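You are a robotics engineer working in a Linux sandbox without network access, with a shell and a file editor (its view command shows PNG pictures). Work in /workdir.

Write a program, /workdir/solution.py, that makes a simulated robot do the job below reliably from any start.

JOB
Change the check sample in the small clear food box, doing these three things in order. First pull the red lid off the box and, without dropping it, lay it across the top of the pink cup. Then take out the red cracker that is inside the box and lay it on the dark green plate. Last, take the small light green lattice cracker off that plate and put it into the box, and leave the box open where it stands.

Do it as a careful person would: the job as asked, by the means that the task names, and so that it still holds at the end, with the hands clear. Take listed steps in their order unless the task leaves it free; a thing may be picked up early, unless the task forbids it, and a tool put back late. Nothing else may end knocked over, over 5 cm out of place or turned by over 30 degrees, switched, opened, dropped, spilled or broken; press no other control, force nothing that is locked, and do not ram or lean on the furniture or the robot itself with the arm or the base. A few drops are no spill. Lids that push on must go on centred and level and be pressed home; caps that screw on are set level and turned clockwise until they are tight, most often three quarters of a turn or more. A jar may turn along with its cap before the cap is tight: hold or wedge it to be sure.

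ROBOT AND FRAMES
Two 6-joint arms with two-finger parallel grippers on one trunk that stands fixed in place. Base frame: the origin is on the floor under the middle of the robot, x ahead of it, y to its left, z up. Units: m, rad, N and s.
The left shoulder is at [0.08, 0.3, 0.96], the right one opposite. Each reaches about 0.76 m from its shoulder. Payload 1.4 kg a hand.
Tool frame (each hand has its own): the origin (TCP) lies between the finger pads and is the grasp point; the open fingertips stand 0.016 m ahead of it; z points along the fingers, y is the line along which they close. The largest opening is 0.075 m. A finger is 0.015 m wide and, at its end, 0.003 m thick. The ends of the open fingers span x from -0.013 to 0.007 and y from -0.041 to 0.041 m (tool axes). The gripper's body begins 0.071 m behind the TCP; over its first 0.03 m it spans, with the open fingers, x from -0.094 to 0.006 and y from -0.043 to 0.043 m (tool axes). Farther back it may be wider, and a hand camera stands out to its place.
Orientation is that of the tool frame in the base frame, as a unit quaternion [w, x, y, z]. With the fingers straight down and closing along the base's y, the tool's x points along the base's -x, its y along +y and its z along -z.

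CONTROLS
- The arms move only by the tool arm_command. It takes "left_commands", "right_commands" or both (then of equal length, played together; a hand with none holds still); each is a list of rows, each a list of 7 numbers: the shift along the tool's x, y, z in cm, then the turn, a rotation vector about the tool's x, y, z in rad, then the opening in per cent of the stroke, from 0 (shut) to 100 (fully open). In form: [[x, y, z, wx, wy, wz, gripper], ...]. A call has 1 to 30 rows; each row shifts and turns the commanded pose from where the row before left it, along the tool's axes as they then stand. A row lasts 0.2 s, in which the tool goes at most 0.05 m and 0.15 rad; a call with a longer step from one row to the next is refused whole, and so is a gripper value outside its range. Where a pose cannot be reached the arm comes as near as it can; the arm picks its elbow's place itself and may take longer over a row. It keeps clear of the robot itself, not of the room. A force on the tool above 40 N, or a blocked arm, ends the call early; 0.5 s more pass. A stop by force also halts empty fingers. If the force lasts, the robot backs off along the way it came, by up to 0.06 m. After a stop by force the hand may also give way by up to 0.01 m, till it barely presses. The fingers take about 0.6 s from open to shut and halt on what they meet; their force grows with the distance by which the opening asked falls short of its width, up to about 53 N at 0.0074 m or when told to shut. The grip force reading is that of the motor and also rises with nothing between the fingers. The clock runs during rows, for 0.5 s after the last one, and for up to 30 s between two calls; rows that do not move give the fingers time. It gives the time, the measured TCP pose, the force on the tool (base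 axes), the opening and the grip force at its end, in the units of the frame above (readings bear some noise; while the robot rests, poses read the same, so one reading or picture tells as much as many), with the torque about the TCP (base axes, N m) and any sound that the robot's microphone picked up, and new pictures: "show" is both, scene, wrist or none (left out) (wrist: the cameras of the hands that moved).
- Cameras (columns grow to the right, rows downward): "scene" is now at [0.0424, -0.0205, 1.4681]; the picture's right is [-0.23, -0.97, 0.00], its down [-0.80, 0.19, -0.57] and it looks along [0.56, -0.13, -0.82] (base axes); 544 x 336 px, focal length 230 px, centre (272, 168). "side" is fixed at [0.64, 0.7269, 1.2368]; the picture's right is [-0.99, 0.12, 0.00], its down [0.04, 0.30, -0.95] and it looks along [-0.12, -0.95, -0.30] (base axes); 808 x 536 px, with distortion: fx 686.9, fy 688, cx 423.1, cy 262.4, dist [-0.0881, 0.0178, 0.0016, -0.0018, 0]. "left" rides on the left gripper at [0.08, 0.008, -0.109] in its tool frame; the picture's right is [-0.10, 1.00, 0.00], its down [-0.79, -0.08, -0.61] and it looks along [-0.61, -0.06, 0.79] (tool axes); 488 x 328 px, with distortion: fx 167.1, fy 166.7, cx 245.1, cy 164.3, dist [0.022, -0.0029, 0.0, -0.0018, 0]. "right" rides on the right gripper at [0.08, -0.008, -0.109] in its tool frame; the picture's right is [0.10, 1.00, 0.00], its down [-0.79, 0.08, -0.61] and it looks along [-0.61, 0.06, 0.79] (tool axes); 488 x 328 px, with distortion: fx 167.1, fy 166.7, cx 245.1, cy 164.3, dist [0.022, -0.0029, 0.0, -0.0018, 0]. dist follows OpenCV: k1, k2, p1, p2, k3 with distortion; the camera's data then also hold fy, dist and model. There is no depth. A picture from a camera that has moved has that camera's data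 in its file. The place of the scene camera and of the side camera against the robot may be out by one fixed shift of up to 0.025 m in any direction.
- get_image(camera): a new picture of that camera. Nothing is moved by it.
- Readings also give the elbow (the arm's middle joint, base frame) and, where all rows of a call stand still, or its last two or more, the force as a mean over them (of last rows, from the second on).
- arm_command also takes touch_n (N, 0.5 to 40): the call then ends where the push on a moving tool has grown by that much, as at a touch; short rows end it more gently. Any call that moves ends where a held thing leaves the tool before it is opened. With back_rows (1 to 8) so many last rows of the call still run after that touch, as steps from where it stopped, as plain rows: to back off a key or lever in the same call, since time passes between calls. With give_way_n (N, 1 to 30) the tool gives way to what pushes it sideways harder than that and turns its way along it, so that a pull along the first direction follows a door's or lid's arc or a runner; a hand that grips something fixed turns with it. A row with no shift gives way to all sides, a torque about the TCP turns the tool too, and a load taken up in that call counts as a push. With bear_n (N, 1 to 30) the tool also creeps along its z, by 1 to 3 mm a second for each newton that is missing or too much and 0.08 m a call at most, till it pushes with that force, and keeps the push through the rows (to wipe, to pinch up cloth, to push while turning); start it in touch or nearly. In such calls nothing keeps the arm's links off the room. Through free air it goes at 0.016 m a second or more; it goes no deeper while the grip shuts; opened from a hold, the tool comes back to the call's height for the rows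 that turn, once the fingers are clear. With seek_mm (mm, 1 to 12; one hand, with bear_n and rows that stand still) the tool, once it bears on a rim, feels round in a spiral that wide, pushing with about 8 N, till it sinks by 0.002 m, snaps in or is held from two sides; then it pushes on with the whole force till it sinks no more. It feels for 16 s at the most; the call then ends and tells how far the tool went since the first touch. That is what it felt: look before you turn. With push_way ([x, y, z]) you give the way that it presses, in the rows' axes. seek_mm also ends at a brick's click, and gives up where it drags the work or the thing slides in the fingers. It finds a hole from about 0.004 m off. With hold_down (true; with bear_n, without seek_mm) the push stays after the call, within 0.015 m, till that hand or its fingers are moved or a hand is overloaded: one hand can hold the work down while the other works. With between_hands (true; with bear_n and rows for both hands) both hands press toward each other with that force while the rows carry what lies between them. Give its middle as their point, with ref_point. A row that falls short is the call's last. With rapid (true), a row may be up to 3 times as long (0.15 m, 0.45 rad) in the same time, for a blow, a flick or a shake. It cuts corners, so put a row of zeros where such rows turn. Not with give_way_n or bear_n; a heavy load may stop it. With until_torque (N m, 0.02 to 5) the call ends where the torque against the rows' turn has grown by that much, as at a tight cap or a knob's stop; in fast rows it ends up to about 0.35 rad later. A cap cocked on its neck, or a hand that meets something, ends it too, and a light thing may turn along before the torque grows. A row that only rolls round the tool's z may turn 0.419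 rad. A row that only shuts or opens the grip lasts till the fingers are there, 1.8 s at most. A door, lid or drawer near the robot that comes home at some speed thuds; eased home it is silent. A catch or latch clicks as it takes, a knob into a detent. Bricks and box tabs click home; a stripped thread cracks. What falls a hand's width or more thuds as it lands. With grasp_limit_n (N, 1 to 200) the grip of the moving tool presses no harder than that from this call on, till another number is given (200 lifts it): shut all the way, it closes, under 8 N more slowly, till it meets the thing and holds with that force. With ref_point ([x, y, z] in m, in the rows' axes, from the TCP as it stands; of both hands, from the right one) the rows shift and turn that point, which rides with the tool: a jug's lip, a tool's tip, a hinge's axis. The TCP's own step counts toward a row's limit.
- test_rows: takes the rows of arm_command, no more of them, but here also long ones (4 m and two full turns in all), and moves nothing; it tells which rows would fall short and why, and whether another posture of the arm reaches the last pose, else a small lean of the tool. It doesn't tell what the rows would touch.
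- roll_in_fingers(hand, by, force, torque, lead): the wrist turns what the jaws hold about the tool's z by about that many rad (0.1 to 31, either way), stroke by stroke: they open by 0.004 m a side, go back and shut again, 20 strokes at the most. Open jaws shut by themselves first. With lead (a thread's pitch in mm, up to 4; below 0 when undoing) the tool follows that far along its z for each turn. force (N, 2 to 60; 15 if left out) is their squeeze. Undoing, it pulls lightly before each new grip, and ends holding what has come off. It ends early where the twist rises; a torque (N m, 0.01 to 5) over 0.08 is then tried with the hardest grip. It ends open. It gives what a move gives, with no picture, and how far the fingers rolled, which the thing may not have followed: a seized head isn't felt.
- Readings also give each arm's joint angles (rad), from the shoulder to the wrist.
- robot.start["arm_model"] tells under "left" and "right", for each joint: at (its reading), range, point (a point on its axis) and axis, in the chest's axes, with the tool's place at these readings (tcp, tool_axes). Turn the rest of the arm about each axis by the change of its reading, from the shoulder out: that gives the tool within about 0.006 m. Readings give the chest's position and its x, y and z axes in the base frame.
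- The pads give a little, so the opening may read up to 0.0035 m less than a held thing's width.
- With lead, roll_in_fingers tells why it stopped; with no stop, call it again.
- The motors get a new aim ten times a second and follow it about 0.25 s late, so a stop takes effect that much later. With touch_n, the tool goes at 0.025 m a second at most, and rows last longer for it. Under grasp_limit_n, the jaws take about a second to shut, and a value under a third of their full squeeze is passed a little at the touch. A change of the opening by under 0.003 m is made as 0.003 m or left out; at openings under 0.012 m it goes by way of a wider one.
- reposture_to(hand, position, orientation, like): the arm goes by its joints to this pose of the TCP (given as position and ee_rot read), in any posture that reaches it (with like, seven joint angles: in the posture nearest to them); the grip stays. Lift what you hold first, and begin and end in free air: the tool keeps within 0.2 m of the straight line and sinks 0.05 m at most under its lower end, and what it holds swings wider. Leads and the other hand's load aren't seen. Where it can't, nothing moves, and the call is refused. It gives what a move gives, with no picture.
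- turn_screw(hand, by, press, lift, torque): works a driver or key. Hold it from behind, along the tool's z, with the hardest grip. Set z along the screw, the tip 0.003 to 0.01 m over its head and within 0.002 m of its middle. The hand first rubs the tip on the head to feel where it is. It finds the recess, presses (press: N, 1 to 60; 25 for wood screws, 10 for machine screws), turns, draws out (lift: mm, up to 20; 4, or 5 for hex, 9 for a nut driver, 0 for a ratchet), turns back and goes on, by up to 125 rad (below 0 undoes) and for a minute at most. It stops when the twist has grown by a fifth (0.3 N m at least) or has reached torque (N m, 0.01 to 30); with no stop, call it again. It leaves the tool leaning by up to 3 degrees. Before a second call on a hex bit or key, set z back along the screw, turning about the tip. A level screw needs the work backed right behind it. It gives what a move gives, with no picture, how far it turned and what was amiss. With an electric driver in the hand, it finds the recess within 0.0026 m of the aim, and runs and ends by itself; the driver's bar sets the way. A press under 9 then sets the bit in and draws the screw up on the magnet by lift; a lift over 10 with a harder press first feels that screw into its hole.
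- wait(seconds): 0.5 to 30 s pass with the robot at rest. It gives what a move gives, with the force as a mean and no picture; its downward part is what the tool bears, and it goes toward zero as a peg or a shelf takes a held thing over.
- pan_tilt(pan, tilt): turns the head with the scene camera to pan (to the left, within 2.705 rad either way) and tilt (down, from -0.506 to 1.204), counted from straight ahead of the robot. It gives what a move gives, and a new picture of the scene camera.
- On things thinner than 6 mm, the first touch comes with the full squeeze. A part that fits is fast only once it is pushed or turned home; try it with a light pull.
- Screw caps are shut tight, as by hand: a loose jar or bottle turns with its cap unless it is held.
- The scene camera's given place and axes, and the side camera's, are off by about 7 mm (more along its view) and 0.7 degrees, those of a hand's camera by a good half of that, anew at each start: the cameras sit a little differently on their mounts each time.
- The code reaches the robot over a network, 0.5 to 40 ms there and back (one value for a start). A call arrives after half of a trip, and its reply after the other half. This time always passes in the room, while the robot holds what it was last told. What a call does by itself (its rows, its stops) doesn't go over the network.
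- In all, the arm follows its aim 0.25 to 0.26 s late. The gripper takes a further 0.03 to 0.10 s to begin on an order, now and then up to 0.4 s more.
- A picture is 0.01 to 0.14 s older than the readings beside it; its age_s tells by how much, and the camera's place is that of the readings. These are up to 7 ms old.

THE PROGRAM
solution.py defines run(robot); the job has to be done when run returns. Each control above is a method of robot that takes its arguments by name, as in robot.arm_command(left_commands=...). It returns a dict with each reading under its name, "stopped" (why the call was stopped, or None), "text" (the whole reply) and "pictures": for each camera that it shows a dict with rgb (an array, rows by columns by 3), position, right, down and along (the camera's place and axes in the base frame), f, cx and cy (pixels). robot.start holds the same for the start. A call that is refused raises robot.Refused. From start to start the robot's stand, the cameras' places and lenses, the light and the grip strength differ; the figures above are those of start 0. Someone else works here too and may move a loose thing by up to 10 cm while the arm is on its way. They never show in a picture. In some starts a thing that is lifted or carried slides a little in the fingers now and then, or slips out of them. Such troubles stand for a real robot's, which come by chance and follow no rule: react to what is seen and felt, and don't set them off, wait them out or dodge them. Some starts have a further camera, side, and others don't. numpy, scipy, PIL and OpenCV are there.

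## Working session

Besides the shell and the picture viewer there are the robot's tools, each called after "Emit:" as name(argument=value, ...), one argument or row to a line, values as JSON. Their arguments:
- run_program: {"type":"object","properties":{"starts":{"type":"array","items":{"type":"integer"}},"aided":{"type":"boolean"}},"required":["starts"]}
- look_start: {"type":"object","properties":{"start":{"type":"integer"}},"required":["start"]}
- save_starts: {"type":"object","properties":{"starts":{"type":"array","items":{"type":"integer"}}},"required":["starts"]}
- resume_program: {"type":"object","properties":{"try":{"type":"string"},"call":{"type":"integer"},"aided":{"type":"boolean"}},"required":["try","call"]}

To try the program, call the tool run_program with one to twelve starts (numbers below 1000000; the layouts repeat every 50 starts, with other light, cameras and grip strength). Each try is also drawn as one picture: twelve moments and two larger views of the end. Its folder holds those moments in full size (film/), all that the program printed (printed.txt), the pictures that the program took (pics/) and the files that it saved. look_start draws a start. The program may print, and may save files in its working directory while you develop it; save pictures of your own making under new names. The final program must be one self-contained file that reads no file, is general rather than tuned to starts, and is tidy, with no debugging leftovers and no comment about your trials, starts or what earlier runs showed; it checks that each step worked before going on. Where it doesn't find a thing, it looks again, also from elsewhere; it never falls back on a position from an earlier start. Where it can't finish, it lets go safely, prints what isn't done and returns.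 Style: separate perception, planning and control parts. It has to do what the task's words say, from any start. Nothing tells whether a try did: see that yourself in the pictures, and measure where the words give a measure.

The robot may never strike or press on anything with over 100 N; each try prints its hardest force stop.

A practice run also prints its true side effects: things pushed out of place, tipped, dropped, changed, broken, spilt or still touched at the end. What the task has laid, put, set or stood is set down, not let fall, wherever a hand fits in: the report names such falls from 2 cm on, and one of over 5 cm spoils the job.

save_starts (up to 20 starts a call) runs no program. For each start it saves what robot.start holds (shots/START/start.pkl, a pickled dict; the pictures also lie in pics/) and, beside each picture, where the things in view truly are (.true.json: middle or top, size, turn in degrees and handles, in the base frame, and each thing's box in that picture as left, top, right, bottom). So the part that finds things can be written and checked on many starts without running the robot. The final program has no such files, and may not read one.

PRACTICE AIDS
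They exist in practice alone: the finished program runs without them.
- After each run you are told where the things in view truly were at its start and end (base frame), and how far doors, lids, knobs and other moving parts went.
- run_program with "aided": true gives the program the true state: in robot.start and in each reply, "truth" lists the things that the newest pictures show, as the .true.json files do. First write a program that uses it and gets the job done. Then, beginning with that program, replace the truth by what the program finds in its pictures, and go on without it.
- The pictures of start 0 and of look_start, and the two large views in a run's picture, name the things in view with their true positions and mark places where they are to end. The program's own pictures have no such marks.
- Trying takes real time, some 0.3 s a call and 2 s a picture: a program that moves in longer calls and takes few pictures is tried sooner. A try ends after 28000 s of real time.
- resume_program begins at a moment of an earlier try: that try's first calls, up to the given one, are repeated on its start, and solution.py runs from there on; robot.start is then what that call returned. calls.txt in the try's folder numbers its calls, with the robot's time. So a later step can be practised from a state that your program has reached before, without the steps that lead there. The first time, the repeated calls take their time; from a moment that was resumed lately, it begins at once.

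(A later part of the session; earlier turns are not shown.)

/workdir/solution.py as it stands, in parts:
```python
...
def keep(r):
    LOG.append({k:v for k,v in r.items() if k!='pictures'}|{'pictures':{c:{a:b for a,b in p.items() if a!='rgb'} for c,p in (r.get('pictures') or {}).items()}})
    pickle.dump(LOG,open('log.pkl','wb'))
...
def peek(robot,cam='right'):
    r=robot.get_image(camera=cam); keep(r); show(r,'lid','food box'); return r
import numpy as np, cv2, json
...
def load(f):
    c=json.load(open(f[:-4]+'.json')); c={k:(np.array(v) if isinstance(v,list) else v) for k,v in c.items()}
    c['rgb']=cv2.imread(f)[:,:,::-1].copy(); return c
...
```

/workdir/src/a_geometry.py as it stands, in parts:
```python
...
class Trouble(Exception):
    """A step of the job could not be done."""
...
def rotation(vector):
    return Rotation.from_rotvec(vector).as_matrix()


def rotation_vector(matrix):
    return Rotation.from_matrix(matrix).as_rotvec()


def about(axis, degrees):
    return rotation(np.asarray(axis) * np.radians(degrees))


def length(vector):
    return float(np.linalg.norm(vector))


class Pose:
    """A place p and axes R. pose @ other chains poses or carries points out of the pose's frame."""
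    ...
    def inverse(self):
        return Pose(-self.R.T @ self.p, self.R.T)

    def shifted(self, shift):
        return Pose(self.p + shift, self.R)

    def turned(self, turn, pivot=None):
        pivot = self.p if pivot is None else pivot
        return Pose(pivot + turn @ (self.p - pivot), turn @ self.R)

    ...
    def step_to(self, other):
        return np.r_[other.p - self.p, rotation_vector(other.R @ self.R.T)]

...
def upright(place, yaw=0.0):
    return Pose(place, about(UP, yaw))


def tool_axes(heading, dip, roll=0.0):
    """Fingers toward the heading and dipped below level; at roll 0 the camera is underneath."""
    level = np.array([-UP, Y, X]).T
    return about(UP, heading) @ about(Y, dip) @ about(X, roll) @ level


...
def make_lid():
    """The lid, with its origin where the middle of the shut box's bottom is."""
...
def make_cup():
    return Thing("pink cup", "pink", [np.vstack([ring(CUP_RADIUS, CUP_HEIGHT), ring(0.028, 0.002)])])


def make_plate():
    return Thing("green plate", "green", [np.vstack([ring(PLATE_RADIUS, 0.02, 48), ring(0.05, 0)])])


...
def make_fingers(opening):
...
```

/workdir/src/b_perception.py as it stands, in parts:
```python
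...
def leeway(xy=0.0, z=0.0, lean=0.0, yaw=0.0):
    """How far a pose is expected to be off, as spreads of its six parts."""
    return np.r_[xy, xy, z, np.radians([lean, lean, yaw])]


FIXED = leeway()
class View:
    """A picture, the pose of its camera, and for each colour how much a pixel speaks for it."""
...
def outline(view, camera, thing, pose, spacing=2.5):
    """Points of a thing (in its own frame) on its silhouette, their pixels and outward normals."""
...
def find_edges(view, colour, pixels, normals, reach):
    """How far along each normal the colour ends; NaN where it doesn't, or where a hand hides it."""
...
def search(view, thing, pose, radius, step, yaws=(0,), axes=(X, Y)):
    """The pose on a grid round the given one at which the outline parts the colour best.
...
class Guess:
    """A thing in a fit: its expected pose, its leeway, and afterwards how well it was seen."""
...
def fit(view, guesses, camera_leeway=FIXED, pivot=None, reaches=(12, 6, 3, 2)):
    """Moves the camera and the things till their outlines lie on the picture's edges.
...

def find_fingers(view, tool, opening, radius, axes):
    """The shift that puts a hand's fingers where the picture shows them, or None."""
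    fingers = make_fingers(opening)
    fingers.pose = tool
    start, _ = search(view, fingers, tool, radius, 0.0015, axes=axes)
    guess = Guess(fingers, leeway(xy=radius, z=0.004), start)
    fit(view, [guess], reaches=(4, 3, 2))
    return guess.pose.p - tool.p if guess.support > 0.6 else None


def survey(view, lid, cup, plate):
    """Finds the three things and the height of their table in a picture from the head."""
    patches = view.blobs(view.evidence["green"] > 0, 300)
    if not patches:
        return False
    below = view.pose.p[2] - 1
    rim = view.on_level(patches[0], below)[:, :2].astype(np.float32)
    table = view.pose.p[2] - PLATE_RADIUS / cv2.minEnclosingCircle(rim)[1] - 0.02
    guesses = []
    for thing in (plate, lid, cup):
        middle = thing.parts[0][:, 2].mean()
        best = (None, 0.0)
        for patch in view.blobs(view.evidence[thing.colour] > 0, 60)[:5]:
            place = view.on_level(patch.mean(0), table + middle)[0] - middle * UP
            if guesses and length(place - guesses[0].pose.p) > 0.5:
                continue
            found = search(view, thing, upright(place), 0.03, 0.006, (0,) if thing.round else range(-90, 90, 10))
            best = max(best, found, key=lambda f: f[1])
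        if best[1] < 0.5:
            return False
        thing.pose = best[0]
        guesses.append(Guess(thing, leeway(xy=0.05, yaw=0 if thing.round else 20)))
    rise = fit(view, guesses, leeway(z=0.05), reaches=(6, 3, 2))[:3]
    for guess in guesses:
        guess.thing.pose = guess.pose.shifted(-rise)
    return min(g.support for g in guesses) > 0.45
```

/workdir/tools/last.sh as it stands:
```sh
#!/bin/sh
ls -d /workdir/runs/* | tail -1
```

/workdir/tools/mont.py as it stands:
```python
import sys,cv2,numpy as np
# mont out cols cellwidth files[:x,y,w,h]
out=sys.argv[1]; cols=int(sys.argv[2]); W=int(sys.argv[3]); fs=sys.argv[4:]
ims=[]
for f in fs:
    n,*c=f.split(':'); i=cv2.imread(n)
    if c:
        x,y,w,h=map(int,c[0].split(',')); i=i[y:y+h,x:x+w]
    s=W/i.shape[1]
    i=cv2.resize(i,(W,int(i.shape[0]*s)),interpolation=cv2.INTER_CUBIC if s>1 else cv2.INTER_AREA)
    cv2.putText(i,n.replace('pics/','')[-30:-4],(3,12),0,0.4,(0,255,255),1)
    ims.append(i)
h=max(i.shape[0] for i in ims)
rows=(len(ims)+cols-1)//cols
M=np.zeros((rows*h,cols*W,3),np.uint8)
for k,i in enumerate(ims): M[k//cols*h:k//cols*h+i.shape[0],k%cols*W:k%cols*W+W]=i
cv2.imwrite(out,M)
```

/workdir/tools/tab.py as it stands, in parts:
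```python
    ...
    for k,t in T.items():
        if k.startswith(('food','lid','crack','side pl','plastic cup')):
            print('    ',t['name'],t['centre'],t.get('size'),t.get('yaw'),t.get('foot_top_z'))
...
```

```bash
cd /workdir && python3 - <<'EOF'
s=open('src/b_perception.py').read()
a=s.index('def find_fingers'); b=s.index('def survey')
s=s[:a]+'''def find_own_fingers(view, opening):
    """For a view in tool axes: how far the fingers lie from their due place, and how well seen."""
    fingers = make_fingers(opening)
    fingers.pose = Pose()
    start, _ = search(view, fingers, fingers.pose, 0.012, 0.0015, axes=view.pose.R.T[:2])
    guess = Guess(fingers, leeway(xy=0.006, z=0.006), start)
    fit(view, [guess], reaches=(4, 3, 2))
    return guess.pose.p, guess.support


def find_other_fingers(view, tool, opening, radius, lid):
    """The shift that puts the other hand's fingers where they are seen at the lid, or None."""
    fingers = make_fingers(opening)
    fingers.pose = tool
    start, _ = search(view, fingers, tool, radius, 0.0015)
    guess = Guess(fingers, leeway(xy=radius, z=0.002), start)
    fit(view, [guess], reaches=(4, 3, 2))
    return guess.pose.p - tool.p if guess.support > 0.5 else None


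'''+s[b:]
s+='''class Room:
    """What is known of the things on the table, kept up to date from the cameras."""

    def __init__(self):
        self.lid, self.cup, self.plate = make_lid(), make_cup(), make_plate()
        self.table = None
        self.lid_carried = False
        self.seen = set()

    def update(self, view, camera_leeway, pivot, lid_leeway=None):
        """Fits the camera and the things in view to one another; returns the camera's correction."""
        guesses = []
        for thing in (self.lid, self.plate, self.cup):
            spread = leeway(xy=0.004, yaw=0 if thing.round else 4)
            if thing is self.lid and lid_leeway is not None:
                spread = lid_leeway
            yaws = (0,) if thing.round else (-8, 0, 8)
            start, score = search(view, thing, thing.pose, 0.032, 0.008, yaws)
            if score < 0.6 and not (thing is self.lid and self.lid_carried):
                yaws = (0,) if thing.round else range(-40, 41, 10)
                elsewhere, better = search(view, thing, thing.pose, 0.128, 0.008, yaws)
                if better > max(0.4, 1.3 * score):
                    start, score = elsewhere, better
                    spread = leeway(xy=0.1, yaw=0 if thing.round else 30)
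            if score > 0.15:
                guesses.append(Guess(thing, spread, start))
        self.seen = set()
        if not guesses:
            return np.zeros(6)
        step = fit(view, guesses, camera_leeway, pivot)
        for guess in guesses:
            if guess.support > 0.25:
                guess.thing.pose = guess.pose
                self.seen.add(guess.thing)
        return step if self.seen else np.zeros(6)


'''
open('src/b_perception.py','w').write(s)
EOF
cat > src/c_planning.py <<'EOF'
# ------------------------------------------------------------------------------------ planning

JOINTS = [0, 1, 3, 4, 5, 6]                      # the readings that belong to real joints
STIFFNESS = np.array([80, 80, 80, 10, 10, 10])   # N m per rad
STICTION = np.array([4.5, 10, 6.5, 11, 9, 8]) * 1e-3   # rad that a joint trails its command


class Linkage:
    """The kinematics of one arm, as its motors read them."""

    def __init__(self, model, chest):
        self.chest = chest
        self.rest = np.array(model["at"])[JOINTS]
        self.low, self.high = np.array(model["range"])[JOINTS].T
        self.points = np.array(model["point"])[JOINTS]
        axes = np.array(model["axis"])[JOINTS]
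        self.axes = axes / np.linalg.norm(axes, axis=1, keepdims=True)
        self.tool = Pose(model["tcp"], Rotation.from_matrix(np.array(model["tool_axes"]).T).as_matrix())

    def chain(self, q):
        """The tool's pose and its Jacobian."""
        link, axes, points = self.chest, [], []
        for axis, point, turn in zip(self.axes, self.points, rotation(self.axes * (q - self.rest)[:, None])):
            axes.append(link.R @ axis)
            points.append(link @ point)
            link = link @ Pose(point - turn @ point, turn)
        tool = link @ self.tool
        return tool, np.vstack([np.cross(axes, tool.p - points).T, np.transpose(axes)])

    def pose(self, q):
        return self.chain(q)[0]

    def within(self, q, margin):
        return np.clip(q, self.low + margin, self.high - margin)

    def solve(self, goal, near, margin=0.03):
        """The joint angles that come nearest to the goal, and by how much they miss it."""
        weights = np.array([1, 1, 1, 0.08, 0.08, 0.08])
        result = least_squares(lambda q: weights * goal.step_to(self.pose(q)), self.within(near, margin + 1e-3),
                               lambda q: weights[:, None] * self.chain(q)[1],
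                               bounds=(self.low + margin, self.high - margin), max_nfev=40)
        return result.x, length(result.fun)

    def freedom(self, goal, near):
        """How far the joints stay from their ends at the goal; below zero if it is out of reach."""
        q, miss = self.solve(goal, near, 0.0)
        return min((q - self.low).min(), (self.high - q).min()) - 50 * miss

    def yielding(self, q, force, point):
        """How far the commanded angles must lead for the tool to exert a force at a point of it."""
        tool, jacobian = self.chain(q)
        return jacobian.T @ np.r_[force, np.cross(tool.R @ point, force)] / STIFFNESS


LEVEL_POSTURE = np.array([0, 1.1, 1.6, -1.2, 0.4, 1.5])       # left hand level, jaws one above the other
CAMERA_UP_POSTURE = np.array([1, 0.9, 1.5, 0.6, 2.4, -1.7])   # right hand rolled, its camera on top
HANDOVER_HEIGHT = 0.032
CLASP_DIP = 42
CLASP_SPOT = np.array([-0.040, 0, 0.004])    # fingertips on the box, just past its bevelled corners


def at_fingertips(place, axes):
    return Pose(np.asarray(place) - axes @ FINGERTIP, axes)


def pinch_pose(box, heading, gap=0.0, height=0.0):
    """The left hand at the long edge of the lid, its fingertips a gap away from the box's wall."""
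    return box @ at_fingertips([-0.03, 0.041 + gap, LID_MIDDLE + height], tool_axes(heading, 2, -90))


def clasp_pose(box, back=0.0, height=0.0, dip=CLASP_DIP):
    """The right hand at the near end of the box, with its jaws on either side of the bottom."""
    return box @ at_fingertips(CLASP_SPOT + [-back, 0, height], tool_axes(0, dip, 180))


def plan_clasp(right, home, height):
    """The pose of the box nearest to home, at that height, in which the right hand can hold it."""
    options = [(x, yaw) for x in (0, -0.02, -0.04, -0.07, -0.1) for yaw in range(0, -42, -2)]
    for x, yaw in sorted(options, key=lambda o: -300 * o[0] + abs(o[1])):
        box = upright(home.p + [x, 0, height], home.yaw + yaw)
        if right.freedom(clasp_pose(box), CAMERA_UP_POSTURE) > (0.1 if height else 0.04):
            return box
    raise Trouble("the right hand cannot reach the box")


def plan_pinch(left, box, handover):
    """The heading, against the box, that leaves the left arm most freedom now and at the handover."""
    def merit(heading):
        freedom = min(left.freedom(pinch_pose(pose, heading), LEVEL_POSTURE) for pose in (box, handover))
        return min(freedom, 0.2) - 0.002 * abs(heading + 68)
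    return max(range(-86, -57, 4), key=merit)


def lid_on_cup(cup, yaw, height=0.0):
    return upright(cup.p + (CUP_HEIGHT - 0.064 + height) * UP, yaw)


def plan_lid_yaw(left, grip, cup, box):
    """The turn of the lid on the cup that the left arm reaches best."""
    def merit(yaw):
        freedom = min(left.freedom(lid_on_cup(cup, yaw, h) @ grip, LEVEL_POSTURE) for h in (0, 0.03))
        return min(freedom, 0.15) - 0.001 * abs(yaw - 10)
    return max(range(-20, 61, 5), key=merit)


EOF
cat > src/d_control.py <<'EOF'
# ------------------------------------------------------------------------------------- control

class Arm:
    """One arm. Goals are given in the room's frame; what its camera sees corrects its readings."""

    def __init__(self, robot, side):
        self.robot, self.side = robot, side
        start = robot.start
        self.links = Linkage(start["arm_model"][side], Pose(start["chest position"], np.transpose(start["chest axes"])))
        self.shift, self.twist = np.zeros(3), np.eye(3)
        self.mount_shift, self.mount_support = np.zeros(3), 0.0
        self.last_look = None
        self.read(start)
        self.command = self.sensed
        self.jaws = self.width
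        self.view_of(start["pictures"][side])

    def read(self, reply):
        w, *xyz = reply[self.side + "_ee_rot"]
        self.sensed = Pose(reply[self.side + "_position"], Rotation.from_quat([*xyz, w]).as_matrix())
        self.q = np.array(reply[self.side + "_joint angles"])[JOINTS]
        self.width = reply[self.side + "_width"]
        self.force = np.array(reply[self.side + "_contact_force"])

    @property
    def pose(self):
        return Pose(self.sensed.p + self.shift, self.twist @ self.sensed.R)

    def as_read(self, goal):
        return Pose(goal.p - self.shift, self.twist.T @ goal.R)

    def correct(self, step):
        self.shift = self.shift + step[:3]
        self.twist = rotation(step[3:]) @ self.twist

    def freedom(self, goal, near):
        return self.links.freedom(self.as_read(goal), near)

    def view_of(self, picture):
        """A view from the hand's camera, whose place on the hand is checked against the fingers."""
        view = View(picture)
        mount = view.pose = self.sensed.inverse() @ view.pose
        if self.mount_support < 0.9 and self.width > STROKE - 0.0005:
            shift, support = find_own_fingers(view, self.width)
            if support > self.mount_support:
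                self.mount_shift, self.mount_support = -shift, support
        view.pose = self.pose @ mount.shifted(self.mount_shift)
        return view

    def view(self):
        return self.view_of(self.robot.get_image(camera=self.side)["pictures"][self.side])

    def doubt(self):
        """How far the hand may be from where it is thought to be; it grows as the joints turn."""
        share = 1.0 if self.last_look is None else min(1.0, 0.25 + length(self.q - self.last_look))
        return share * leeway(xy=0.012, z=0.012, lean=3, yaw=3)

    def aim(self):
        return self.links.solve(self.command, self.q, 0.0)[0]

    def aim_for(self, goal):
        """The commanded angles that bring the joints to the goal against their friction."""
        error = self.links.solve(self.as_read(goal), self.q)[0] - self.q
        lead, way = self.aim() - self.q, np.sign(error)
        pushing = error + way * np.clip(way * lead, 0.7 * STICTION, 0.03)
        return self.q + np.where(abs(error) > 0.2 * STICTION, pushing, 0.8 * lead)

    def rows_to(self, aim, count):
        """Rows that ease the command to the given angles."""
        start, rows = self.aim(), []
        for share in (1 - np.cos(np.pi * np.arange(1, count + 1) / count)) / 2:
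            pose = self.links.pose(start + share * (self.links.within(aim, 0.015) - start))
            step = self.command.inverse() @ pose
            rows.append([*map(float, 100 * step.p), *map(float, rotation_vector(step.R)), self.percent()])
            self.command = pose
        return rows

    def percent(self):
        return float(np.clip(100 * self.jaws / STROKE, 0, 100))

    def move(self, goal, speed=1.0):
        return drive({self: self.aim_for(goal)}, speed)

    def settle(self, goal, tolerance=0.0015, speed=1.0):
        """Moves to the goal and corrects till the readings agree with it."""
        reachable = self.links.pose(self.links.solve(self.as_read(goal), self.q)[0])
        for _ in range(7):
            miss = self.sensed.step_to(reachable)
            if length(miss[:3]) < tolerance and length(miss[3:]) < 0.02:
                break
            if self.move(goal, speed)["stopped"]:
                break

    def swing(self, goal, posture):
        """A long move through free air, into the posture nearest to the given one."""
        q, _ = self.links.solve(self.as_read(goal), posture, 0.05)
        for _ in range(2):
            reply = drive({self: q})
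            if not reply["stopped"]:
                return
        raise Trouble(f"the {self.side} arm is held up")

    def set_jaws(self, opening, force=200):
        self.jaws = opening
        rows = [[0, 0, 0, 0, 0, 0, self.percent()]] * 3
        self.read(self.robot.arm_command(**{self.side + "_commands": rows}, grasp_limit_n=force))


def drive(aims, speed=1.0):
    """Takes one or both arms together to the commanded angles given for each."""
    count = 3
    for arm, aim in aims.items():
        start = arm.aim()
        way = [arm.links.pose(start + share * (aim - start)) for share in np.linspace(0, 1, 5)]
        steps = np.array([a.step_to(b) for a, b in zip(way, way[1:])]) * 4
        rows = max(np.linalg.norm(steps[:, :3], axis=1).max() / 0.022, np.linalg.norm(steps[:, 3:], axis=1).max() / 0.085)
        count = max(count, int(np.ceil(rows / speed)))
    commands = {arm.side + "_commands": arm.rows_to(aim, count) for arm, aim in aims.items()}
    robot = next(iter(aims)).robot
    for first in range(0, count, 30):
        reply = robot.arm_command(**{name: rows[first:first + 30] for name, rows in commands.items()})
        cut_short = [arm for arm in aims if reply["stopped"] or arm.side + " hand out of reach" in reply["text"]]
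        for arm in aims:
            arm.read(reply)
            if arm in cut_short:
                arm.command = arm.sensed
        if cut_short:
            break
    return reply


EOF
cat > src/e_job.py <<'EOF'
# ----------------------------------------------------------------------------------------- job

class Job:
    def __init__(self, robot):
        self.robot = robot
        self.left, self.right = Arm(robot, "left"), Arm(robot, "right")
        self.room = Room()

    def look(self, arm, lid_leeway=None, doubt=None):
        view = arm.view()
        arm.correct(self.room.update(view, arm.doubt() if doubt is None else doubt, arm.pose.p, lid_leeway))
        if self.room.seen:
            arm.last_look = arm.q
        return view

    def find_things(self):
        room = self.room
        if not survey(View(self.robot.start["pictures"]["scene"]), room.lid, room.cup, room.plate):
            raise Trouble("the box, the cup and the plate were not all found")
        room.table = room.plate.pose.p[2]

    def take_up_box(self):
        left, right, room = self.left, self.right, self.room
        lid = room.lid
        right.move(right.pose.shifted([-0.02, 0, 0.06]))
        right.swing(clasp_pose(upright(lid.pose.p, -18), 0.055, 0.125, 34), CAMERA_UP_POSTURE)
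        self.look(right)
        self.look(left)
        left.jaws = 0.045
        left.swing(pinch_pose(lid.pose, -66, 0.07, 0.05), LEVEL_POSTURE)
        self.look(left)
        self.look(right)
        self.home = lid.pose
        self.handover = plan_clasp(right, self.home, HANDOVER_HEIGHT)
        heading = plan_pinch(left, lid.pose, self.handover)
        for gap, height in ((0.04, 0.015), (0.02, 0)):
            left.settle(pinch_pose(lid.pose, heading, gap, height), 0.003)
            self.sight_left_fingers(0.03)
            self.look(left, FIXED, leeway(xy=0.001, z=0.008, lean=2, yaw=1))
            self.sight_left_fingers(0.01)
        left.settle(pinch_pose(lid.pose, heading, 0.012))
        for push in (0.001, 0.004, 0.007):
            before = lid.pose
            left.settle(pinch_pose(lid.pose, heading, -push), speed=0.3)
            self.look(right)
            if (before.inverse() @ lid.pose).p[1] < -0.0007:
                break
        left.set_jaws(0)
        self.grip = lid.pose.inverse() @ left.pose
        room.lid_carried = True
        left.move(left.pose.shifted(0.015 * UP), 0.5)
        left.settle(self.handover @ self.grip, 0.003, 0.5)
        self.watch_lid()

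    def sight_left_fingers(self, radius):
        view = self.look(self.right)
        shift = find_other_fingers(view, self.left.pose, self.left.width, radius, self.room.lid)
        if shift is not None:
            self.left.correct(np.r_[shift, 0, 0, 0])
        return shift

    def watch_lid(self, spread=leeway(xy=0.01, z=0.01, lean=4, yaw=4)):
        lid = self.room.lid
        lid.pose = self.left.pose @ self.grip.inverse()
        self.look(self.right, spread)
        self.grip = lid.pose.inverse() @ self.left.pose

    def clasp_box(self):
        left, right, lid = self.left, self.right, self.room.lid
        steady = leeway(xy=0.002, z=0.002, lean=0.4, yaw=1)
        for back, height in ((0.06, 0.05), (0.032, 0), (0.018, 0)):
            right.settle(clasp_pose(lid.pose, back, height), 0.003 if back > 0.02 else 0.001)
            self.watch_lid(steady)
        for _ in range(3):
            right.settle(clasp_pose(lid.pose), speed=0.3)
            self.watch_lid(steady)
            if (lid.pose.inverse() @ right.pose @ FINGERTIP)[0] > CLASP_SPOT[0] - 0.002:
                break
        right.set_jaws(0)
        self.watch_lid(steady)
        self.clasp = lid.pose.inverse() @ right.pose

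    def pull_lid(self):
        left, right, box = self.left, self.right, self.room.lid.pose
        way = box.R @ [0.05, 0.2, 1]
        points = {left: np.array([0, 0, 0.012]), right: np.array([0, -0.025, 0.01])}
        rest = {arm: (arm.q, arm.aim()) for arm in (left, right)}
        for force in range(6, 37, 2):
            reply = drive({arm: aim + arm.links.yielding(q, force * way * (1 if arm is left else -1), points[arm])
                           for arm, (q, aim) in rest.items()}, 0.3)
            if "pop" in reply["text"] or reply["stopped"]:
                break
        drive({arm: aim for arm, (q, aim) in rest.items()}, 0.5)

    def peel_lid(self):
        left, right = self.left, self.right
        box = right.pose @ self.clasp.inverse()
        hand = left.pose
        rolled = right.pose.turned(about(box.R[:, 0], 12), hand @ FINGERTIP)
        drive({left: left.aim_for(hand.shifted(box.R @ [0, 0.006, 0.002])), right: right.aim_for(rolled)}, 0.4)
        left.move(hand.shifted(box.R @ [0, 0.022, 0.008]), 0.3)
        left.move(hand.shifted(box.R @ [0, 0.03, 0.028]), 0.4)
        left.move(hand.shifted(box.R @ [0.04, 0.04, 0.035]), 0.5)
        left.move(hand.shifted(box.R @ [0.05, 0.04, 0.07]), 0.5)

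    def set_box_back(self):
        right = self.right
        self.box = plan_clasp(right, self.home, 0)
        right.settle(self.box.shifted(0.025 * UP) @ self.clasp, 0.003, 0.5)
        right.move(self.box.shifted(0.003 * UP) @ self.clasp, 0.3)
        right.set_jaws(STROKE)
        right.move(right.pose.shifted(self.box.R @ [-0.02, 0, 0.001]), 0.3)
        right.move(right.pose.shifted(self.box.R @ [-0.04, 0, 0.03]), 0.5)

    def lay_lid(self):
        left, right, room = self.left, self.right, self.room
        right.move(clasp_pose(self.box, 0.06, 0.13, 34))
        right.move(at_fingertips(room.cup.pose.p + [-0.2, 0, 0.16], tool_axes(-14, 28, 180)))
        self.watch_lid()
        yaw = plan_lid_yaw(left, self.grip, room.cup.pose, self.box)
        for height in (0.035, 0.015):
            left.settle(lid_on_cup(room.cup.pose, yaw, height) @ self.grip, 0.002, 0.6)
            self.watch_lid()
        left.settle(lid_on_cup(room.cup.pose, yaw, 0.008) @ self.grip, 0.001, 0.4)
        left.move(lid_on_cup(room.cup.pose, yaw, -0.002) @ self.grip, 0.3)
        self.watch_lid()
        left.set_jaws(0.034)
        left.move(left.pose.shifted(room.lid.pose.R @ [0, 0.03, 0]), 0.4)
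        self.look(right, leeway(xy=0.01, z=0.01, lean=4, yaw=4))


STEPS = ["find_things", "take_up_box", "clasp_box", "pull_lid", "peel_lid", "set_box_back", "lay_lid"]


def run(robot):
    job = Job(robot)
    for step in STEPS:
        getattr(job, step)()
EOF
cat > src/z_dev.py <<'EOF'


# ---- development harness (not part of the final program)
import pickle, os, functools
np.set_printoptions(precision=1, suppress=True, linewidth=200)
class Spy:
    def __init__(s, robot): s.r = robot; s.n = 0; s.truth = {}; s.start = robot.start; s.Refused = robot.Refused; s.t = 0; s.note(robot.start)
    def note(s, r):
        for t in r.get('truth') or []:
            n = t['name']
            if n == 'cracker': n = 'red' if max(t['size'][:2]) > 0.0295 else 'green'
            s.truth[n] = t
        s.t = r.get('time_s', s.t)
        for l in r['text'].split('\n'):
            if any(k in l for k in ('reach', 'stopped', 'heard')): print(f'   ![{s.n}]', l[:190])
    def __getattr__(s, k):
        def f(**kw):
            r = getattr(s.r, k)(**kw); s.n += 1; s.note(r); return r
        return f
SPY = None
def mm(v): return np.asarray(v) * 1e3
def tru(*names):
    return ' '.join(f"{n}*{np.round(mm(t['centre'])).astype(int)} y{t['yaw']:.0f} t{t['tilt']}" for n in names for t in [SPY.truth.get(n)] if t)
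def wrap(cls, name, after):
    f = getattr(cls, name)
    @functools.wraps(f)
    def g(self, *a, **k):
        n = SPY.n; r = f(self, *a, **k); after(self, r, n, *a, **k); return r
    setattr(cls, name, g)
def _look(j, r, n, arm, *a, **k):
    L = j.room.lid.pose
    print(f"[{SPY.n}] look {arm.side[0]} err {mm(arm.shift)} {np.degrees(rotation_vector(arm.twist))} seen {''.join(sorted(t.name.split()[1][0] for t in j.room.seen))} lid {mm(L @ [0,0,LID_MIDDLE])} y{L.yaw:.1f} t{L.lean:.1f} tip {mm(L.inverse() @ arm.pose @ FINGERTIP)} {tru('lid')}")
def _settle(arm, r, n, goal, *a, **k):
    m = goal.step_to(arm.pose); print(f"[{SPY.n}] settle {arm.side[0]} n{SPY.n-n} miss {mm(m[:3])} {np.degrees(m[3:])} q {np.round(arm.q,2).tolist()}")
def _jaws(arm, r, n, *a, **k): print(f"[{SPY.n}] jaws {arm.side[0]} {arm.width}")
def _sight(j, r, n, *a, **k): print('      sight', None if r is None else mm(r), 'tip', mm(j.room.lid.pose.inverse() @ j.left.pose @ FINGERTIP))
_drive = drive
def drive(aims, speed=1.0):
    r = _drive(aims, speed)
    if len(aims) == 2: print(f"[{SPY.n}] both", *[f"{a.side[0]} {mm(a.pose.p)} F{a.force} w{a.width} lead{np.round(a.aim()-a.q,2).tolist()}" for a in aims])
    return r
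wrap(Job, 'look', _look); wrap(Arm, 'settle', _settle); wrap(Arm, 'set_jaws', _jaws); wrap(Job, 'sight_left_fingers', _sight)
def _state(job):
    P = lambda o: {k: v for k, v in o.__dict__.items() if k not in ('robot',)}
    return P(job)
class _Pk(pickle.Pickler):
    def persistent_id(s, o):
        if isinstance(o, Spy): return 'spy'
        if isinstance(o, type) and o.__name__ in globals() and globals()[o.__name__] is o and o.__module__ == Job.__module__: return o.__name__
class _Un(pickle.Unpickler):
    def persistent_load(s, k): return SPY if k == 'spy' else globals()[k]
def run(robot):
    global SPY
    SPY = Spy(robot); steps = list(STEPS)
    if RESUME:
        job, SPY.n = _Un(open(f'/workdir/runs/{RESUME[0]}/{RESUME[1]}.pkl', 'rb')).load(); steps = steps[steps.index(RESUME[1]):]
    else: job = Job(SPY)
    for step in steps:
        if step == UNTIL: break
        print(f'== {step} call {SPY.n} t {SPY.t}'); _Pk(open(step + '.pkl', 'wb')).dump((job, SPY.n))
        getattr(job, step)()
        if SPY.truth and PEEK:
            SPY.get_image(camera='side' if 'side' in robot.start['pictures'] else 'scene'); print('   ', tru('lid', 'food box', 'red', 'green', 'plastic cup', 'side plate'))
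EOF
cat > dev.sh <<'EOF'
#!/bin/sh
# dev.sh RESUME UNTIL PEEK
cd /workdir; cat src/[a-e]_*.py src/z_dev.py > solution.py
echo "RESUME=${1:-None}; UNTIL='${2:-}'; PEEK=${3:-1}" >> solution.py
python3 -m py_compile solution.py
EOF
chmod +x dev.sh; ./dev.sh None clasp_box
```

```text
(no output)
```

Emit:
run_program(
  starts=[6],
  aided=true,
)

```text
start 6: the program ran to its end; ended at 31 s after 29 calls; force stops 0; side effects: food box was pushed out of place; food box/cap is still touched; picture: runs/039_start6/film.png
truly, at the start (base frame, m): food box middle [0.5, 0.03, 0.83], turned 0.0 degrees; cracker middle [0.5, 0.03, 0.812], turned -90.0 degrees; side plate middle [0.51, -0.18, 0.81], turned -90.0 degrees; cracker middle [0.51, -0.18, 0.814], turned -90.0 degrees; marker pen middle [0.63, -0.351, 0.808], turned -90.0 degrees; lid middle [0.5, 0.03, 0.859], turned 0.0 degrees; marker cap middle [0.682, -0.351, 0.809], turned -90.0 degrees; top right chest drawer middle [0.554, -0.194, 0.644], slid to 0.0 (shut 0.0, open 0.343); top left chest drawer middle [0.554, 0.194, 0.644], slid to 0.0 (shut 0.0, open 0.343); dial middle [0.71, -0.3, 0.848], turned to 0.0 degrees (shut 0.0, open 355.0); kitchen timer middle [0.71, -0.3, 0.817], turned -90.0 degrees; plastic cup middle [0.66, -0.05, 0.85], turned -90.0 degrees; tumbler middle [0.78, 0.33, 0.846], turned -90.0 degrees; dish cloth middle [0.582, 0.638, 0.801], its own corners [[0.478, 0.747, 0.801], [0.472, 0.54, 0.801], [0.681, 0.533, 0.801], [0.686, 0.74, 0.802]], 100% lying open
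truly, at the end (base frame, m): food box middle [0.506, 0.026, 0.864], turned -14.0 degrees; cracker middle [0.506, 0.025, 0.846], turned -104.0 degrees; side plate middle [0.51, -0.18, 0.81], turned -90.0 degrees; cracker middle [0.51, -0.18, 0.814], turned -90.0 degrees; lid middle [0.504, 0.027, 0.893], turned -14.0 degrees; plastic cup middle [0.66, -0.05, 0.85], turned -90.0 degrees; top left chest drawer middle [0.554, 0.194, 0.644], slid to 0.0 (shut 0.0, open 0.343); tumbler middle [0.78, 0.33, 0.846], turned -90.0 degrees; top right chest drawer middle [0.554, -0.194, 0.644], slid to 0.0 (shut 0.0, open 0.343); dial middle [0.71, -0.3, 0.848], turned to 0.0 degrees (shut 0.0, open 355.0)
truly, parts that move: top right chest drawer slides from 0 (shut) to 343 (open) mm: 0 at the start, 0 to 0 on the way, 0 at the end; top left chest drawer slides from 0 (shut) to 343 (open) mm: 0 at the start, 0 to 0 on the way, 0 at the end; dial turns from 0 (shut) to 355 (open) degrees: 0 at the start, 0 to 0 on the way, 0 at the end
lid*[500  30 859] y0 t0
[6] look l err [-9.9 -8.7 10.6] [ 2.7 -1.  -3.5] seen cl lid [511.4  13.8 861.1] y-0.8 t0.0 tip [-133.6  277.1   77.9] lid*[500  30 859] y0 t0
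[8] look l err [-17.2  -1.3  11. ] [ 5.  -3.1  1. ] seen cl lid [515.8  15.  861.1] y-0.3 t0.0 tip [-37.7 115.7 113.2] lid*[500  30 859] y0 t0
[9] look r err [ 21.9 -27.7 -10.9] [-1.7  2.7 -0.1] seen clp lid [513.1  12.  861.1] y-0.1 t0.0 tip [-69.7  -1.1 120. ] lid*[500  30 859] y0 t0
[10] settle l n1 miss [-1.   0.4  1.4] [-0.1  0.  -0.3] q [0.04, 1.09, 1.88, -1.48, 0.36, 1.73]
[11] look r err [ 22.3 -27.8 -10.8] [-1.7  2.8 -0.1] seen clp lid [513.4  11.8 861.1] y-0.1 t0.0 tip [-69.6  -1.1 120.1] lid*[500  30 859] y0 t0
      sight [ 27.9 -25.3  -0.3] tip [-3.5 56.3 75.6]
[12] look l err [ 10.8 -26.5   3.1] [ 9.1 -3.1  1.6] seen l lid [544.8   9.7 861.1] y-1.8 t0.0 tip [-36.1  57.6  66.7] lid*[500  30 859] y0 t0
[13] look r err [ 23.4 -28.4 -10.5] [-1.6  2.9 -0.2] seen clp lid [514.4  11.2 861.1] y-0.3 t0.0 tip [-69.6  -1.3 120.3] lid*[500  30 859] y0 t0
      sight [ 7.2  1.9 -0.2] tip [ 3.  59.  66.6]
[14] settle l n1 miss [-0.6  1.2 -0.9] [ 5.4  1.4 -0.3] q [0.03, 1.04, 2.03, -1.51, 0.34, 1.67]
[15] look r err [ 23.5 -28.6 -10.4] [-1.5  2.9 -0.2] seen clp lid [514.4  11.1 861.1] y-0.2 t0.0 tip [-69.4  -1.2 120.4] lid*[500  30 859] y0 t0
      sight [ 4.6  8.5 -0.1] tip [-26.1  71.   56.9]
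[16] look l err [ 22.5 -16.3  10. ] [12.  -1.2  0.7] seen l lid [546.4  -4.9 861.1] y7.8 t0.0 tip [-46.   94.1  63.2] lid*[500  30 859] y0 t0
[17] look r err [ 24.2 -30.  -10.1] [-1.3  3.1 -0.1] seen clp lid [515.    9.9 861.1] y-0.1 t0.0 tip [-69.3  -1.3 120.7] lid*[500  30 859] y0 t0
      sight [-2.6  0.5 -0.2] tip [-29.6  72.6  63. ]
[19] settle l n2 miss [ 0.2 -0.7  0.9] [ 8.5  2.4 -1.2] q [0.08, 1.06, 2.02, -1.52, 0.39, 1.65]
[22] settle l n3 miss [1.1 0.1 0.3] [ 8.7  2.7 -1.2] q [0.11, 1.06, 2.01, -1.5, 0.42, 1.65]
[23] look r err [ 23.7 -28.2 -10.4] [-1.6  2.9 -0.2] seen clp lid [515.8   3.4 861.1] y2.9 t0.0 tip [-70.2  10.7 120.5] lid*[501  22 859] y3 t0
[24] jaws l 0.0157
[27] settle l n2 miss [ 2.1  1.2 -1.1] [0.7 1.  0.5] q [0.07, 1.15, 1.61, -1.53, 0.06, 1.93]
[28] look r err [ 23.  -27.8  -8.8] [-1.4  2.9 -0.1] seen lp lid [518.8   8.2 896.7] y-14.9 t2.2 tip [-71.5 -16.5  89.2] lid*[504  27 893] y-14 t3
    lid*[504  27 893] y-14 t3 food box*[506  26 864] y-14 t3 red*[506  25 846] y-104 t3 green*[ 510 -180  814] y-90 t0 plastic cup*[660 -50 850] y-90 t0 side plate*[ 510 -180  810] y-90 t0
```

```bash
cd /workdir && python3 - <<'EOF'
s=open('src/z_dev.py').read()
s=s.replace('''def _look(j, r, n, arm, *a, **k):
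''','''def overlay(v, items, name, sc=2):
    im = cv2.resize(v.rgb[..., ::-1].astype(np.uint8), None, fx=sc, fy=sc, interpolation=cv2.INTER_CUBIC)
    for th, pose in items:
        pts, px, n = outline(v, v.pose, th, pose)
        if not len(px): continue
        for p, k in zip(px, find_edges(v, th.colour, px, n, 2)):
            if abs(p).max() < 2000: cv2.circle(im, tuple(int(x) for x in (p + .5) * sc), 1, (255, 255, 0) if abs(k) < 1.2 else (255, 0, 255), -1)
    cv2.imwrite(name, im)
def _look(j, r, n, arm, *a, **k):
    overlay(r, [(t, t.pose) for t in (j.room.lid, j.room.cup, j.room.plate)] + [(make_fingers(h.width), h.pose) for h in (j.left, j.right)], f'o{SPY.n:03d}.jpg')
''')
open('src/z_dev.py','w').write(s)
EOF
ls runs/039_start6/pics | grep left.png; python3 tools/mont.py view/a.png 2 900 $(ls runs/039_start6/pics/*left.png | tail -4)
```

```text
000_left.png
007_left.png
010_left.png
014_left.png
018_left.png
```

View /workdir/view/a.png

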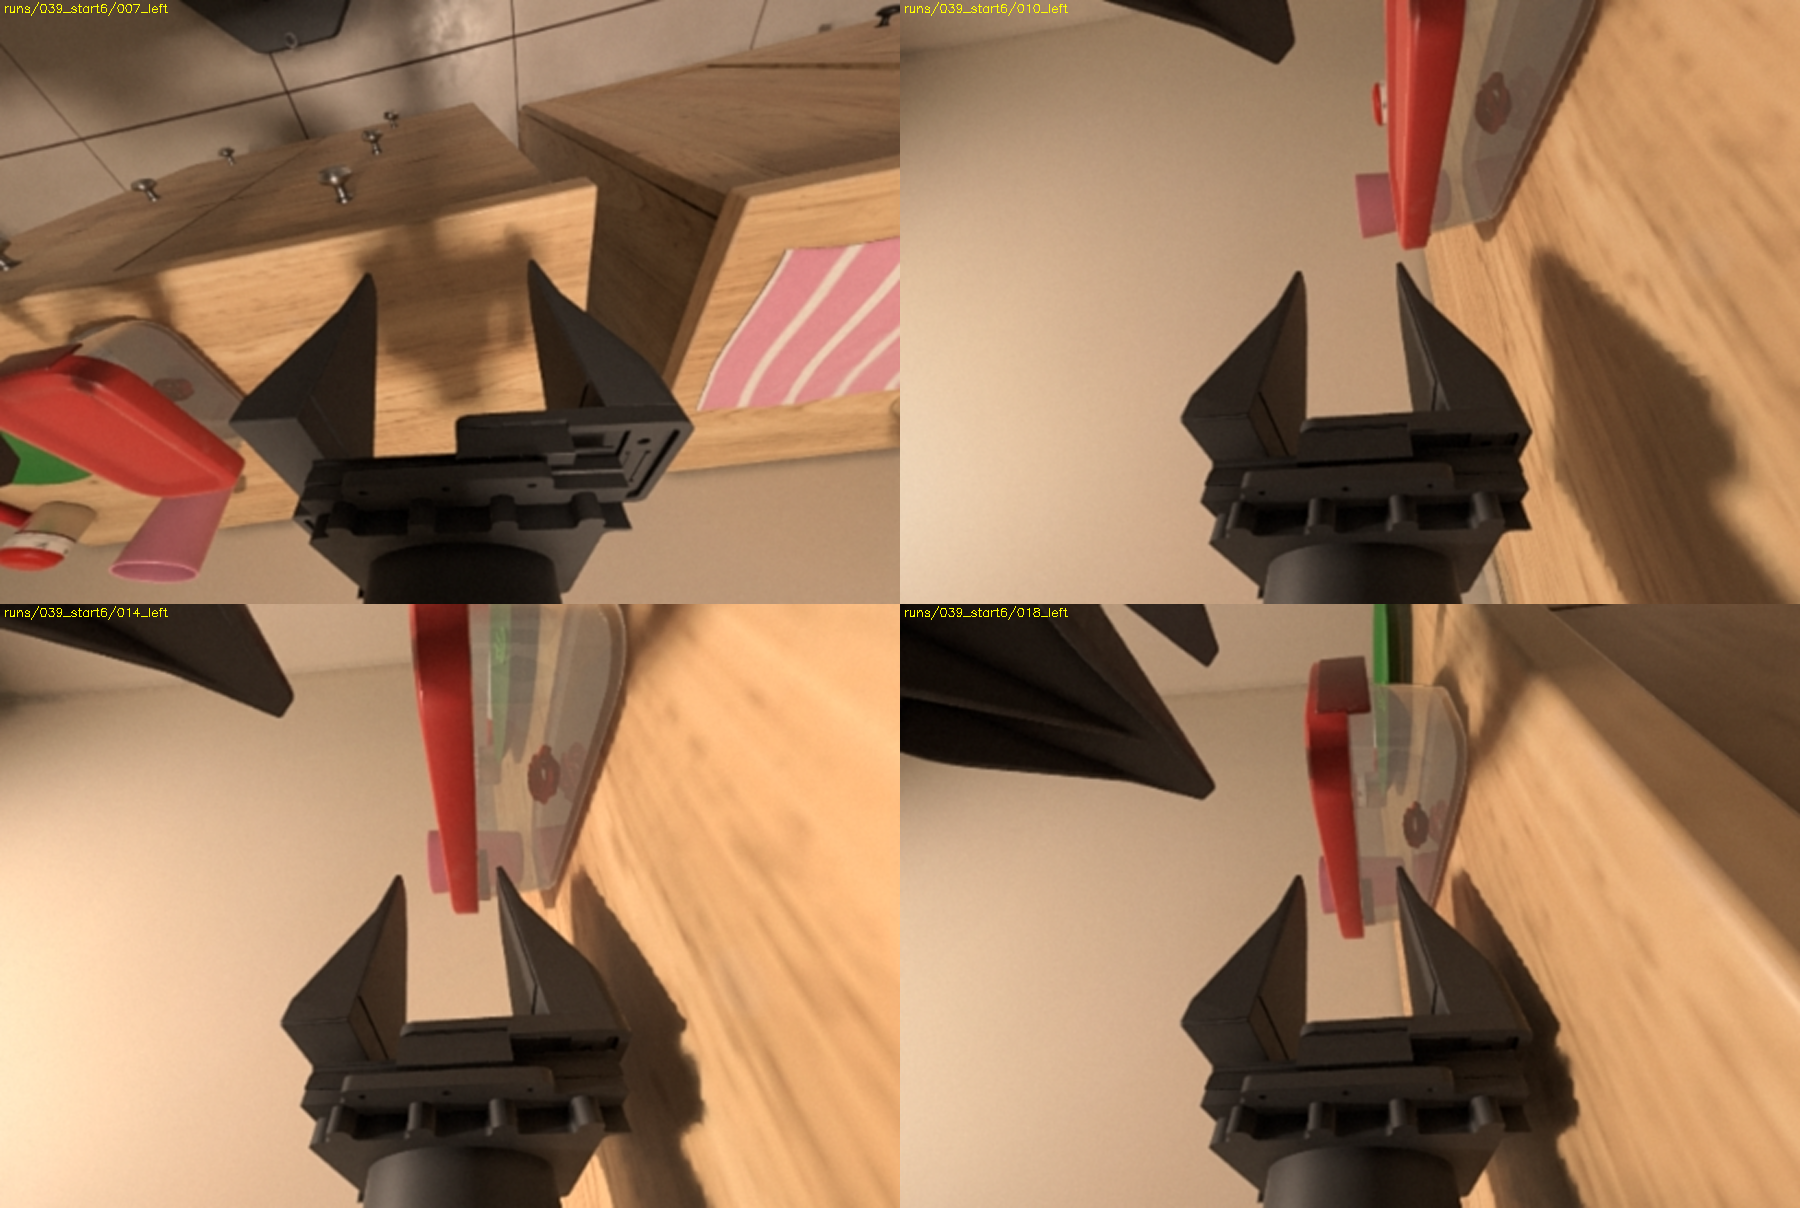

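```bash
cd /workdir && python3 - <<'EOF'
s=open('src/b_perception.py').read()
s=s.rstrip('\n')+'''

    def take_bearings(self, view, camera_leeway, pivot, things, radius):
        """Fits the camera alone to things whose poses are known; returns its correction or None."""
        first = things[0]
        seen_at, _ = search(view, first, first.pose, radius, radius / 6, axes=view.pose.R.T[:2])
        shift = first.pose.p - seen_at.p
        view.pose = view.pose.shifted(shift)
        guesses = [Guess(thing, FIXED) for thing in things]
        step = fit(view, guesses, camera_leeway, pivot + shift, (16, 10, 6, 4, 3, 2))
        return step + np.r_[shift, 0, 0, 0] if guesses[0].support > 0.3 else None

    def shift_all(self, shift):
        for thing in (self.lid, self.cup, self.plate):
            thing.pose = thing.pose.shifted(shift)
        self.table = self.plate.pose.p[2]


'''
s=s.replace('''        seen_at, _ = search(view, first, first.pose, radius, radius / 6, axes=view.pose.R.T[:2])
        shift = first.pose.p - seen_at.p
''','''        shift = first.pose.p - search(view, first, first.pose, radius, radius / 6)[0].p if radius else np.zeros(3)
''')
open('src/b_perception.py','w').write(s)
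s=open('src/e_job.py').read()
a=s.index('        self.look(right)\n        self.look(left)'); b=s.index('        for push in')
s=s[:a]+'''        self.look(right, doubt=leeway(xy=0.03, z=0.02, lean=3, yaw=3))
        room.shift_all(-0.6 * right.shift)
        right.correct(np.r_[-0.6 * right.shift, 0, 0, 0])
        self.home = lid.pose
        self.handover = plan_clasp(right, self.home, HANDOVER_HEIGHT)
        left.jaws = 0.045
        left.swing(pinch_pose(lid.pose.shifted(-0.03 * X), -70, 0.07, 0.10), LEVEL_POSTURE)
        self.take_bearings(left, left.doubt(), [lid, room.cup, room.plate], 0.042)
        heading = plan_pinch(left, lid.pose, self.handover)
        for gap, height in ((0.04, 0.015), (0.02, 0)):
            left.settle(pinch_pose(lid.pose, heading, gap, height), 0.003)
            self.sight_left_fingers(0.018)
            self.take_bearings(left, leeway(xy=0.0005, z=0.008, lean=0.1, yaw=0.1), [lid], 0)
            self.sight_left_fingers(0.006)
        left.settle(pinch_pose(lid.pose, heading, 0.012))
'''+s[b:]
s=s.replace('''    def find_things(self):''','''    def take_bearings(self, arm, doubt, things, radius):
        view = arm.view()
        step = self.room.take_bearings(view, doubt, arm.pose.p, things, radius)
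        if step is not None:
            arm.correct(step)
        return view

    def find_things(self):''')
open('src/e_job.py','w').write(s)
s=open('src/z_dev.py').read()
s=s.replace("wrap(Job, 'look', _look);","wrap(Job, 'look', _look); wrap(Job, 'take_bearings', _look);")
open('src/z_dev.py','w').write(s)
EOF
cat > tools/pr.sh <<'EOF'
#!/bin/sh
R=${1:-$(/workdir/tools/last.sh)}; cut -c1-${2:-200} $R/printed.txt
EOF
./dev.sh None ''
```

```text
(no output)
```

Emit:
run_program(
  starts=[6],
  aided=true,
)

```text
start 6: the program ran to its end; ended at 86 s after 83 calls; force stops 0; side effects: food box tipped; food box was pushed out of place; picture: runs/040_start6/film.png
truly, at the start (base frame, m): food box middle [0.5, 0.03, 0.83], turned 0.0 degrees; cracker middle [0.5, 0.03, 0.812], turned -90.0 degrees; side plate middle [0.51, -0.18, 0.81], turned -90.0 degrees; cracker middle [0.51, -0.18, 0.814], turned -90.0 degrees; marker pen middle [0.63, -0.351, 0.808], turned -90.0 degrees; lid middle [0.5, 0.03, 0.859], turned 0.0 degrees; marker cap middle [0.682, -0.351, 0.809], turned -90.0 degrees; top right chest drawer middle [0.554, -0.194, 0.644], slid to 0.0 (shut 0.0, open 0.343); top left chest drawer middle [0.554, 0.194, 0.644], slid to 0.0 (shut 0.0, open 0.343); dial middle [0.71, -0.3, 0.848], turned to 0.0 degrees (shut 0.0, open 355.0); kitchen timer middle [0.71, -0.3, 0.817], turned -90.0 degrees; plastic cup middle [0.66, -0.05, 0.85], turned -90.0 degrees; tumbler middle [0.78, 0.33, 0.846], turned -90.0 degrees; dish cloth middle [0.582, 0.638, 0.801], its own corners [[0.478, 0.747, 0.801], [0.472, 0.54, 0.801], [0.681, 0.533, 0.801], [0.686, 0.74, 0.802]], 100% lying open
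truly, at the end (base frame, m): 
truly, parts that move: top right chest drawer slides from 0 (shut) to 343 (open) mm: 0 at the start, 0 to 0 on the way, 0 at the end; top left chest drawer slides from 0 (shut) to 343 (open) mm: 0 at the start, 0 to 0 on the way, 0 at the end; dial turns from 0 (shut) to 355 (open) degrees: 0 at the start, 0 to 0 on the way, 0 at the end; middle left chest drawer slides from 0 (shut) to 343 (open) mm: 0 at the start, 0 to 0 on the way, 0 at the end
ead[-0.01, -0.08, -0.04, -0.07, 0.0, 0.05] r [438.6  41.  839.2] F[ 1.3  2.6 12.4] w0.0732 lead[-0.01, 0.09, 0.06, 0.16, -0.15, -0.02]
[50] both l [487.1  90.4 897.2] F[-1.4 -1.3 -2.3] w0.0156 lead[0.0, -0.0, 0.0, 0.0, -0.01, 0.0] r [442.3  40.1 845.2] F[-0.8  0.7  0.3] w0.0732 lead[-0.0, -0.0, 0.0, 0.0, 0.01, -0.01]
    lid*[501  28 888] y-15 t1 food box*[502  27 857] y-15 t1 red*[503  26 839] y-105 t1 green*[ 510 -180  814] y-90 t0 plastic cup*[660 -50 850] y-90 t0 side plate*[ 510 -180  810] y-90 t0
== peel_lid call 51 t 50.2
[52] both l [487.8  95.9 894.8] F[-0.8 -1.1 -2.3] w0.0155 lead[-0.01, -0.01, -0.01, -0.02, -0.01, 0.03] r [444.5  51.5 835.8] F[0.9 2.4 0. ] w0.0732 lead[-0.0, -0.01, 0.01, -0.02, -0.01, 0.01]
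    lid*[532  43 918] y-14 t9 food box*[532  51 881] y-12 t18 red*[533  49 861] y-103 t18 green*[ 510 -180  814] y-90 t0 plastic cup*[660 -50 850] y-90 t0 side plate*[ 510 -180  810] y-90 t0
== set_box_back call 57 t 57.8
[62] settle r n5 miss [-0.5 -1.2 -2.1] [-0.6  0.2  0.3] q [1.04, 0.86, 1.58, 0.36, 2.4, -2.0]
[64] jaws r 0.075
    lid*[586  72 956] y-3 t6 food box*[451  40 850] y-15 t17 red*[453  20 829] y-104 t17 green*[ 510 -180  814] y-90 t0 plastic cup*[660 -50 850] y-90 t0 side plate*[ 510 -180  810] y-90 t0
== lay_lid call 67 t 70.8
[70] look r err [ 3.7 -7.1 -3.6] [-1.5  2.6  1.6] seen cp lid [528.3  46.3 938.4] y-21.8 t5.3 tip [ -34.1 -116.1   81.8] lid*[586  72 956] y-3 t6
[72] settle l n2 miss [-0.4 -1.2 -0.9] [ 0.1  0.2 -0.4] q [0.24, 1.05, 1.39, -0.8, 0.77, 1.59]
[73] look r err [ 3.5 -7.3 -4.2] [-1.6  2.5  1.3] seen lp lid [667.4 -44.1 926.4] y17.1 t8.7 tip [-204.8   61.9   86. ] lid*[586  72 956] y-3 t6
[74] settle l n1 miss [-1.  -0.7  1.6] [ 0.   0.1 -0.2] q [0.23, 1.26, 1.22, -1.1, 0.65, 1.8]
[75] look r err [ 3.9 -7.  -4.3] [-1.6  2.6  1.4] seen lp lid [651.8 -56.  922. ] y11.3 t1.4 tip [-189.2   45.2  109.9] lid*[586  72 956] y-3 t6
[77] settle l n2 miss [ 0.9  0.1 -0.3] [-0.   0.5  0. ] q [0.21, 1.33, 1.12, -1.05, 0.61, 1.82]
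[79] look r err [ 4.  -6.9 -4.4] [-1.7  2.7  1.4] seen lp lid [659.4 -49.6 907.4] y10.1 t1.0 tip [-199.1   35.6  122.6] lid*[586  72 956] y-3 t6
[80] jaws l 0.0335
[82] look r err [ 3.9 -6.9 -4.3] [-1.7  2.7  1.4] seen lp lid [659.8 -49.6 906.2] y10.1 t0.7 tip [-199.5   36.5  123.3] lid*[586  72 956] y-3 t6
    lid*[586  72 956] y-3 t6 food box*[417  47 884] y-169 t95 red*[397  53 830] y-100 t100 green*[ 510 -180  814] y-90 t0 plastic cup*[660 -50 850] y-90 t0 side plate*[ 510 -180  810] y-90 t0
```

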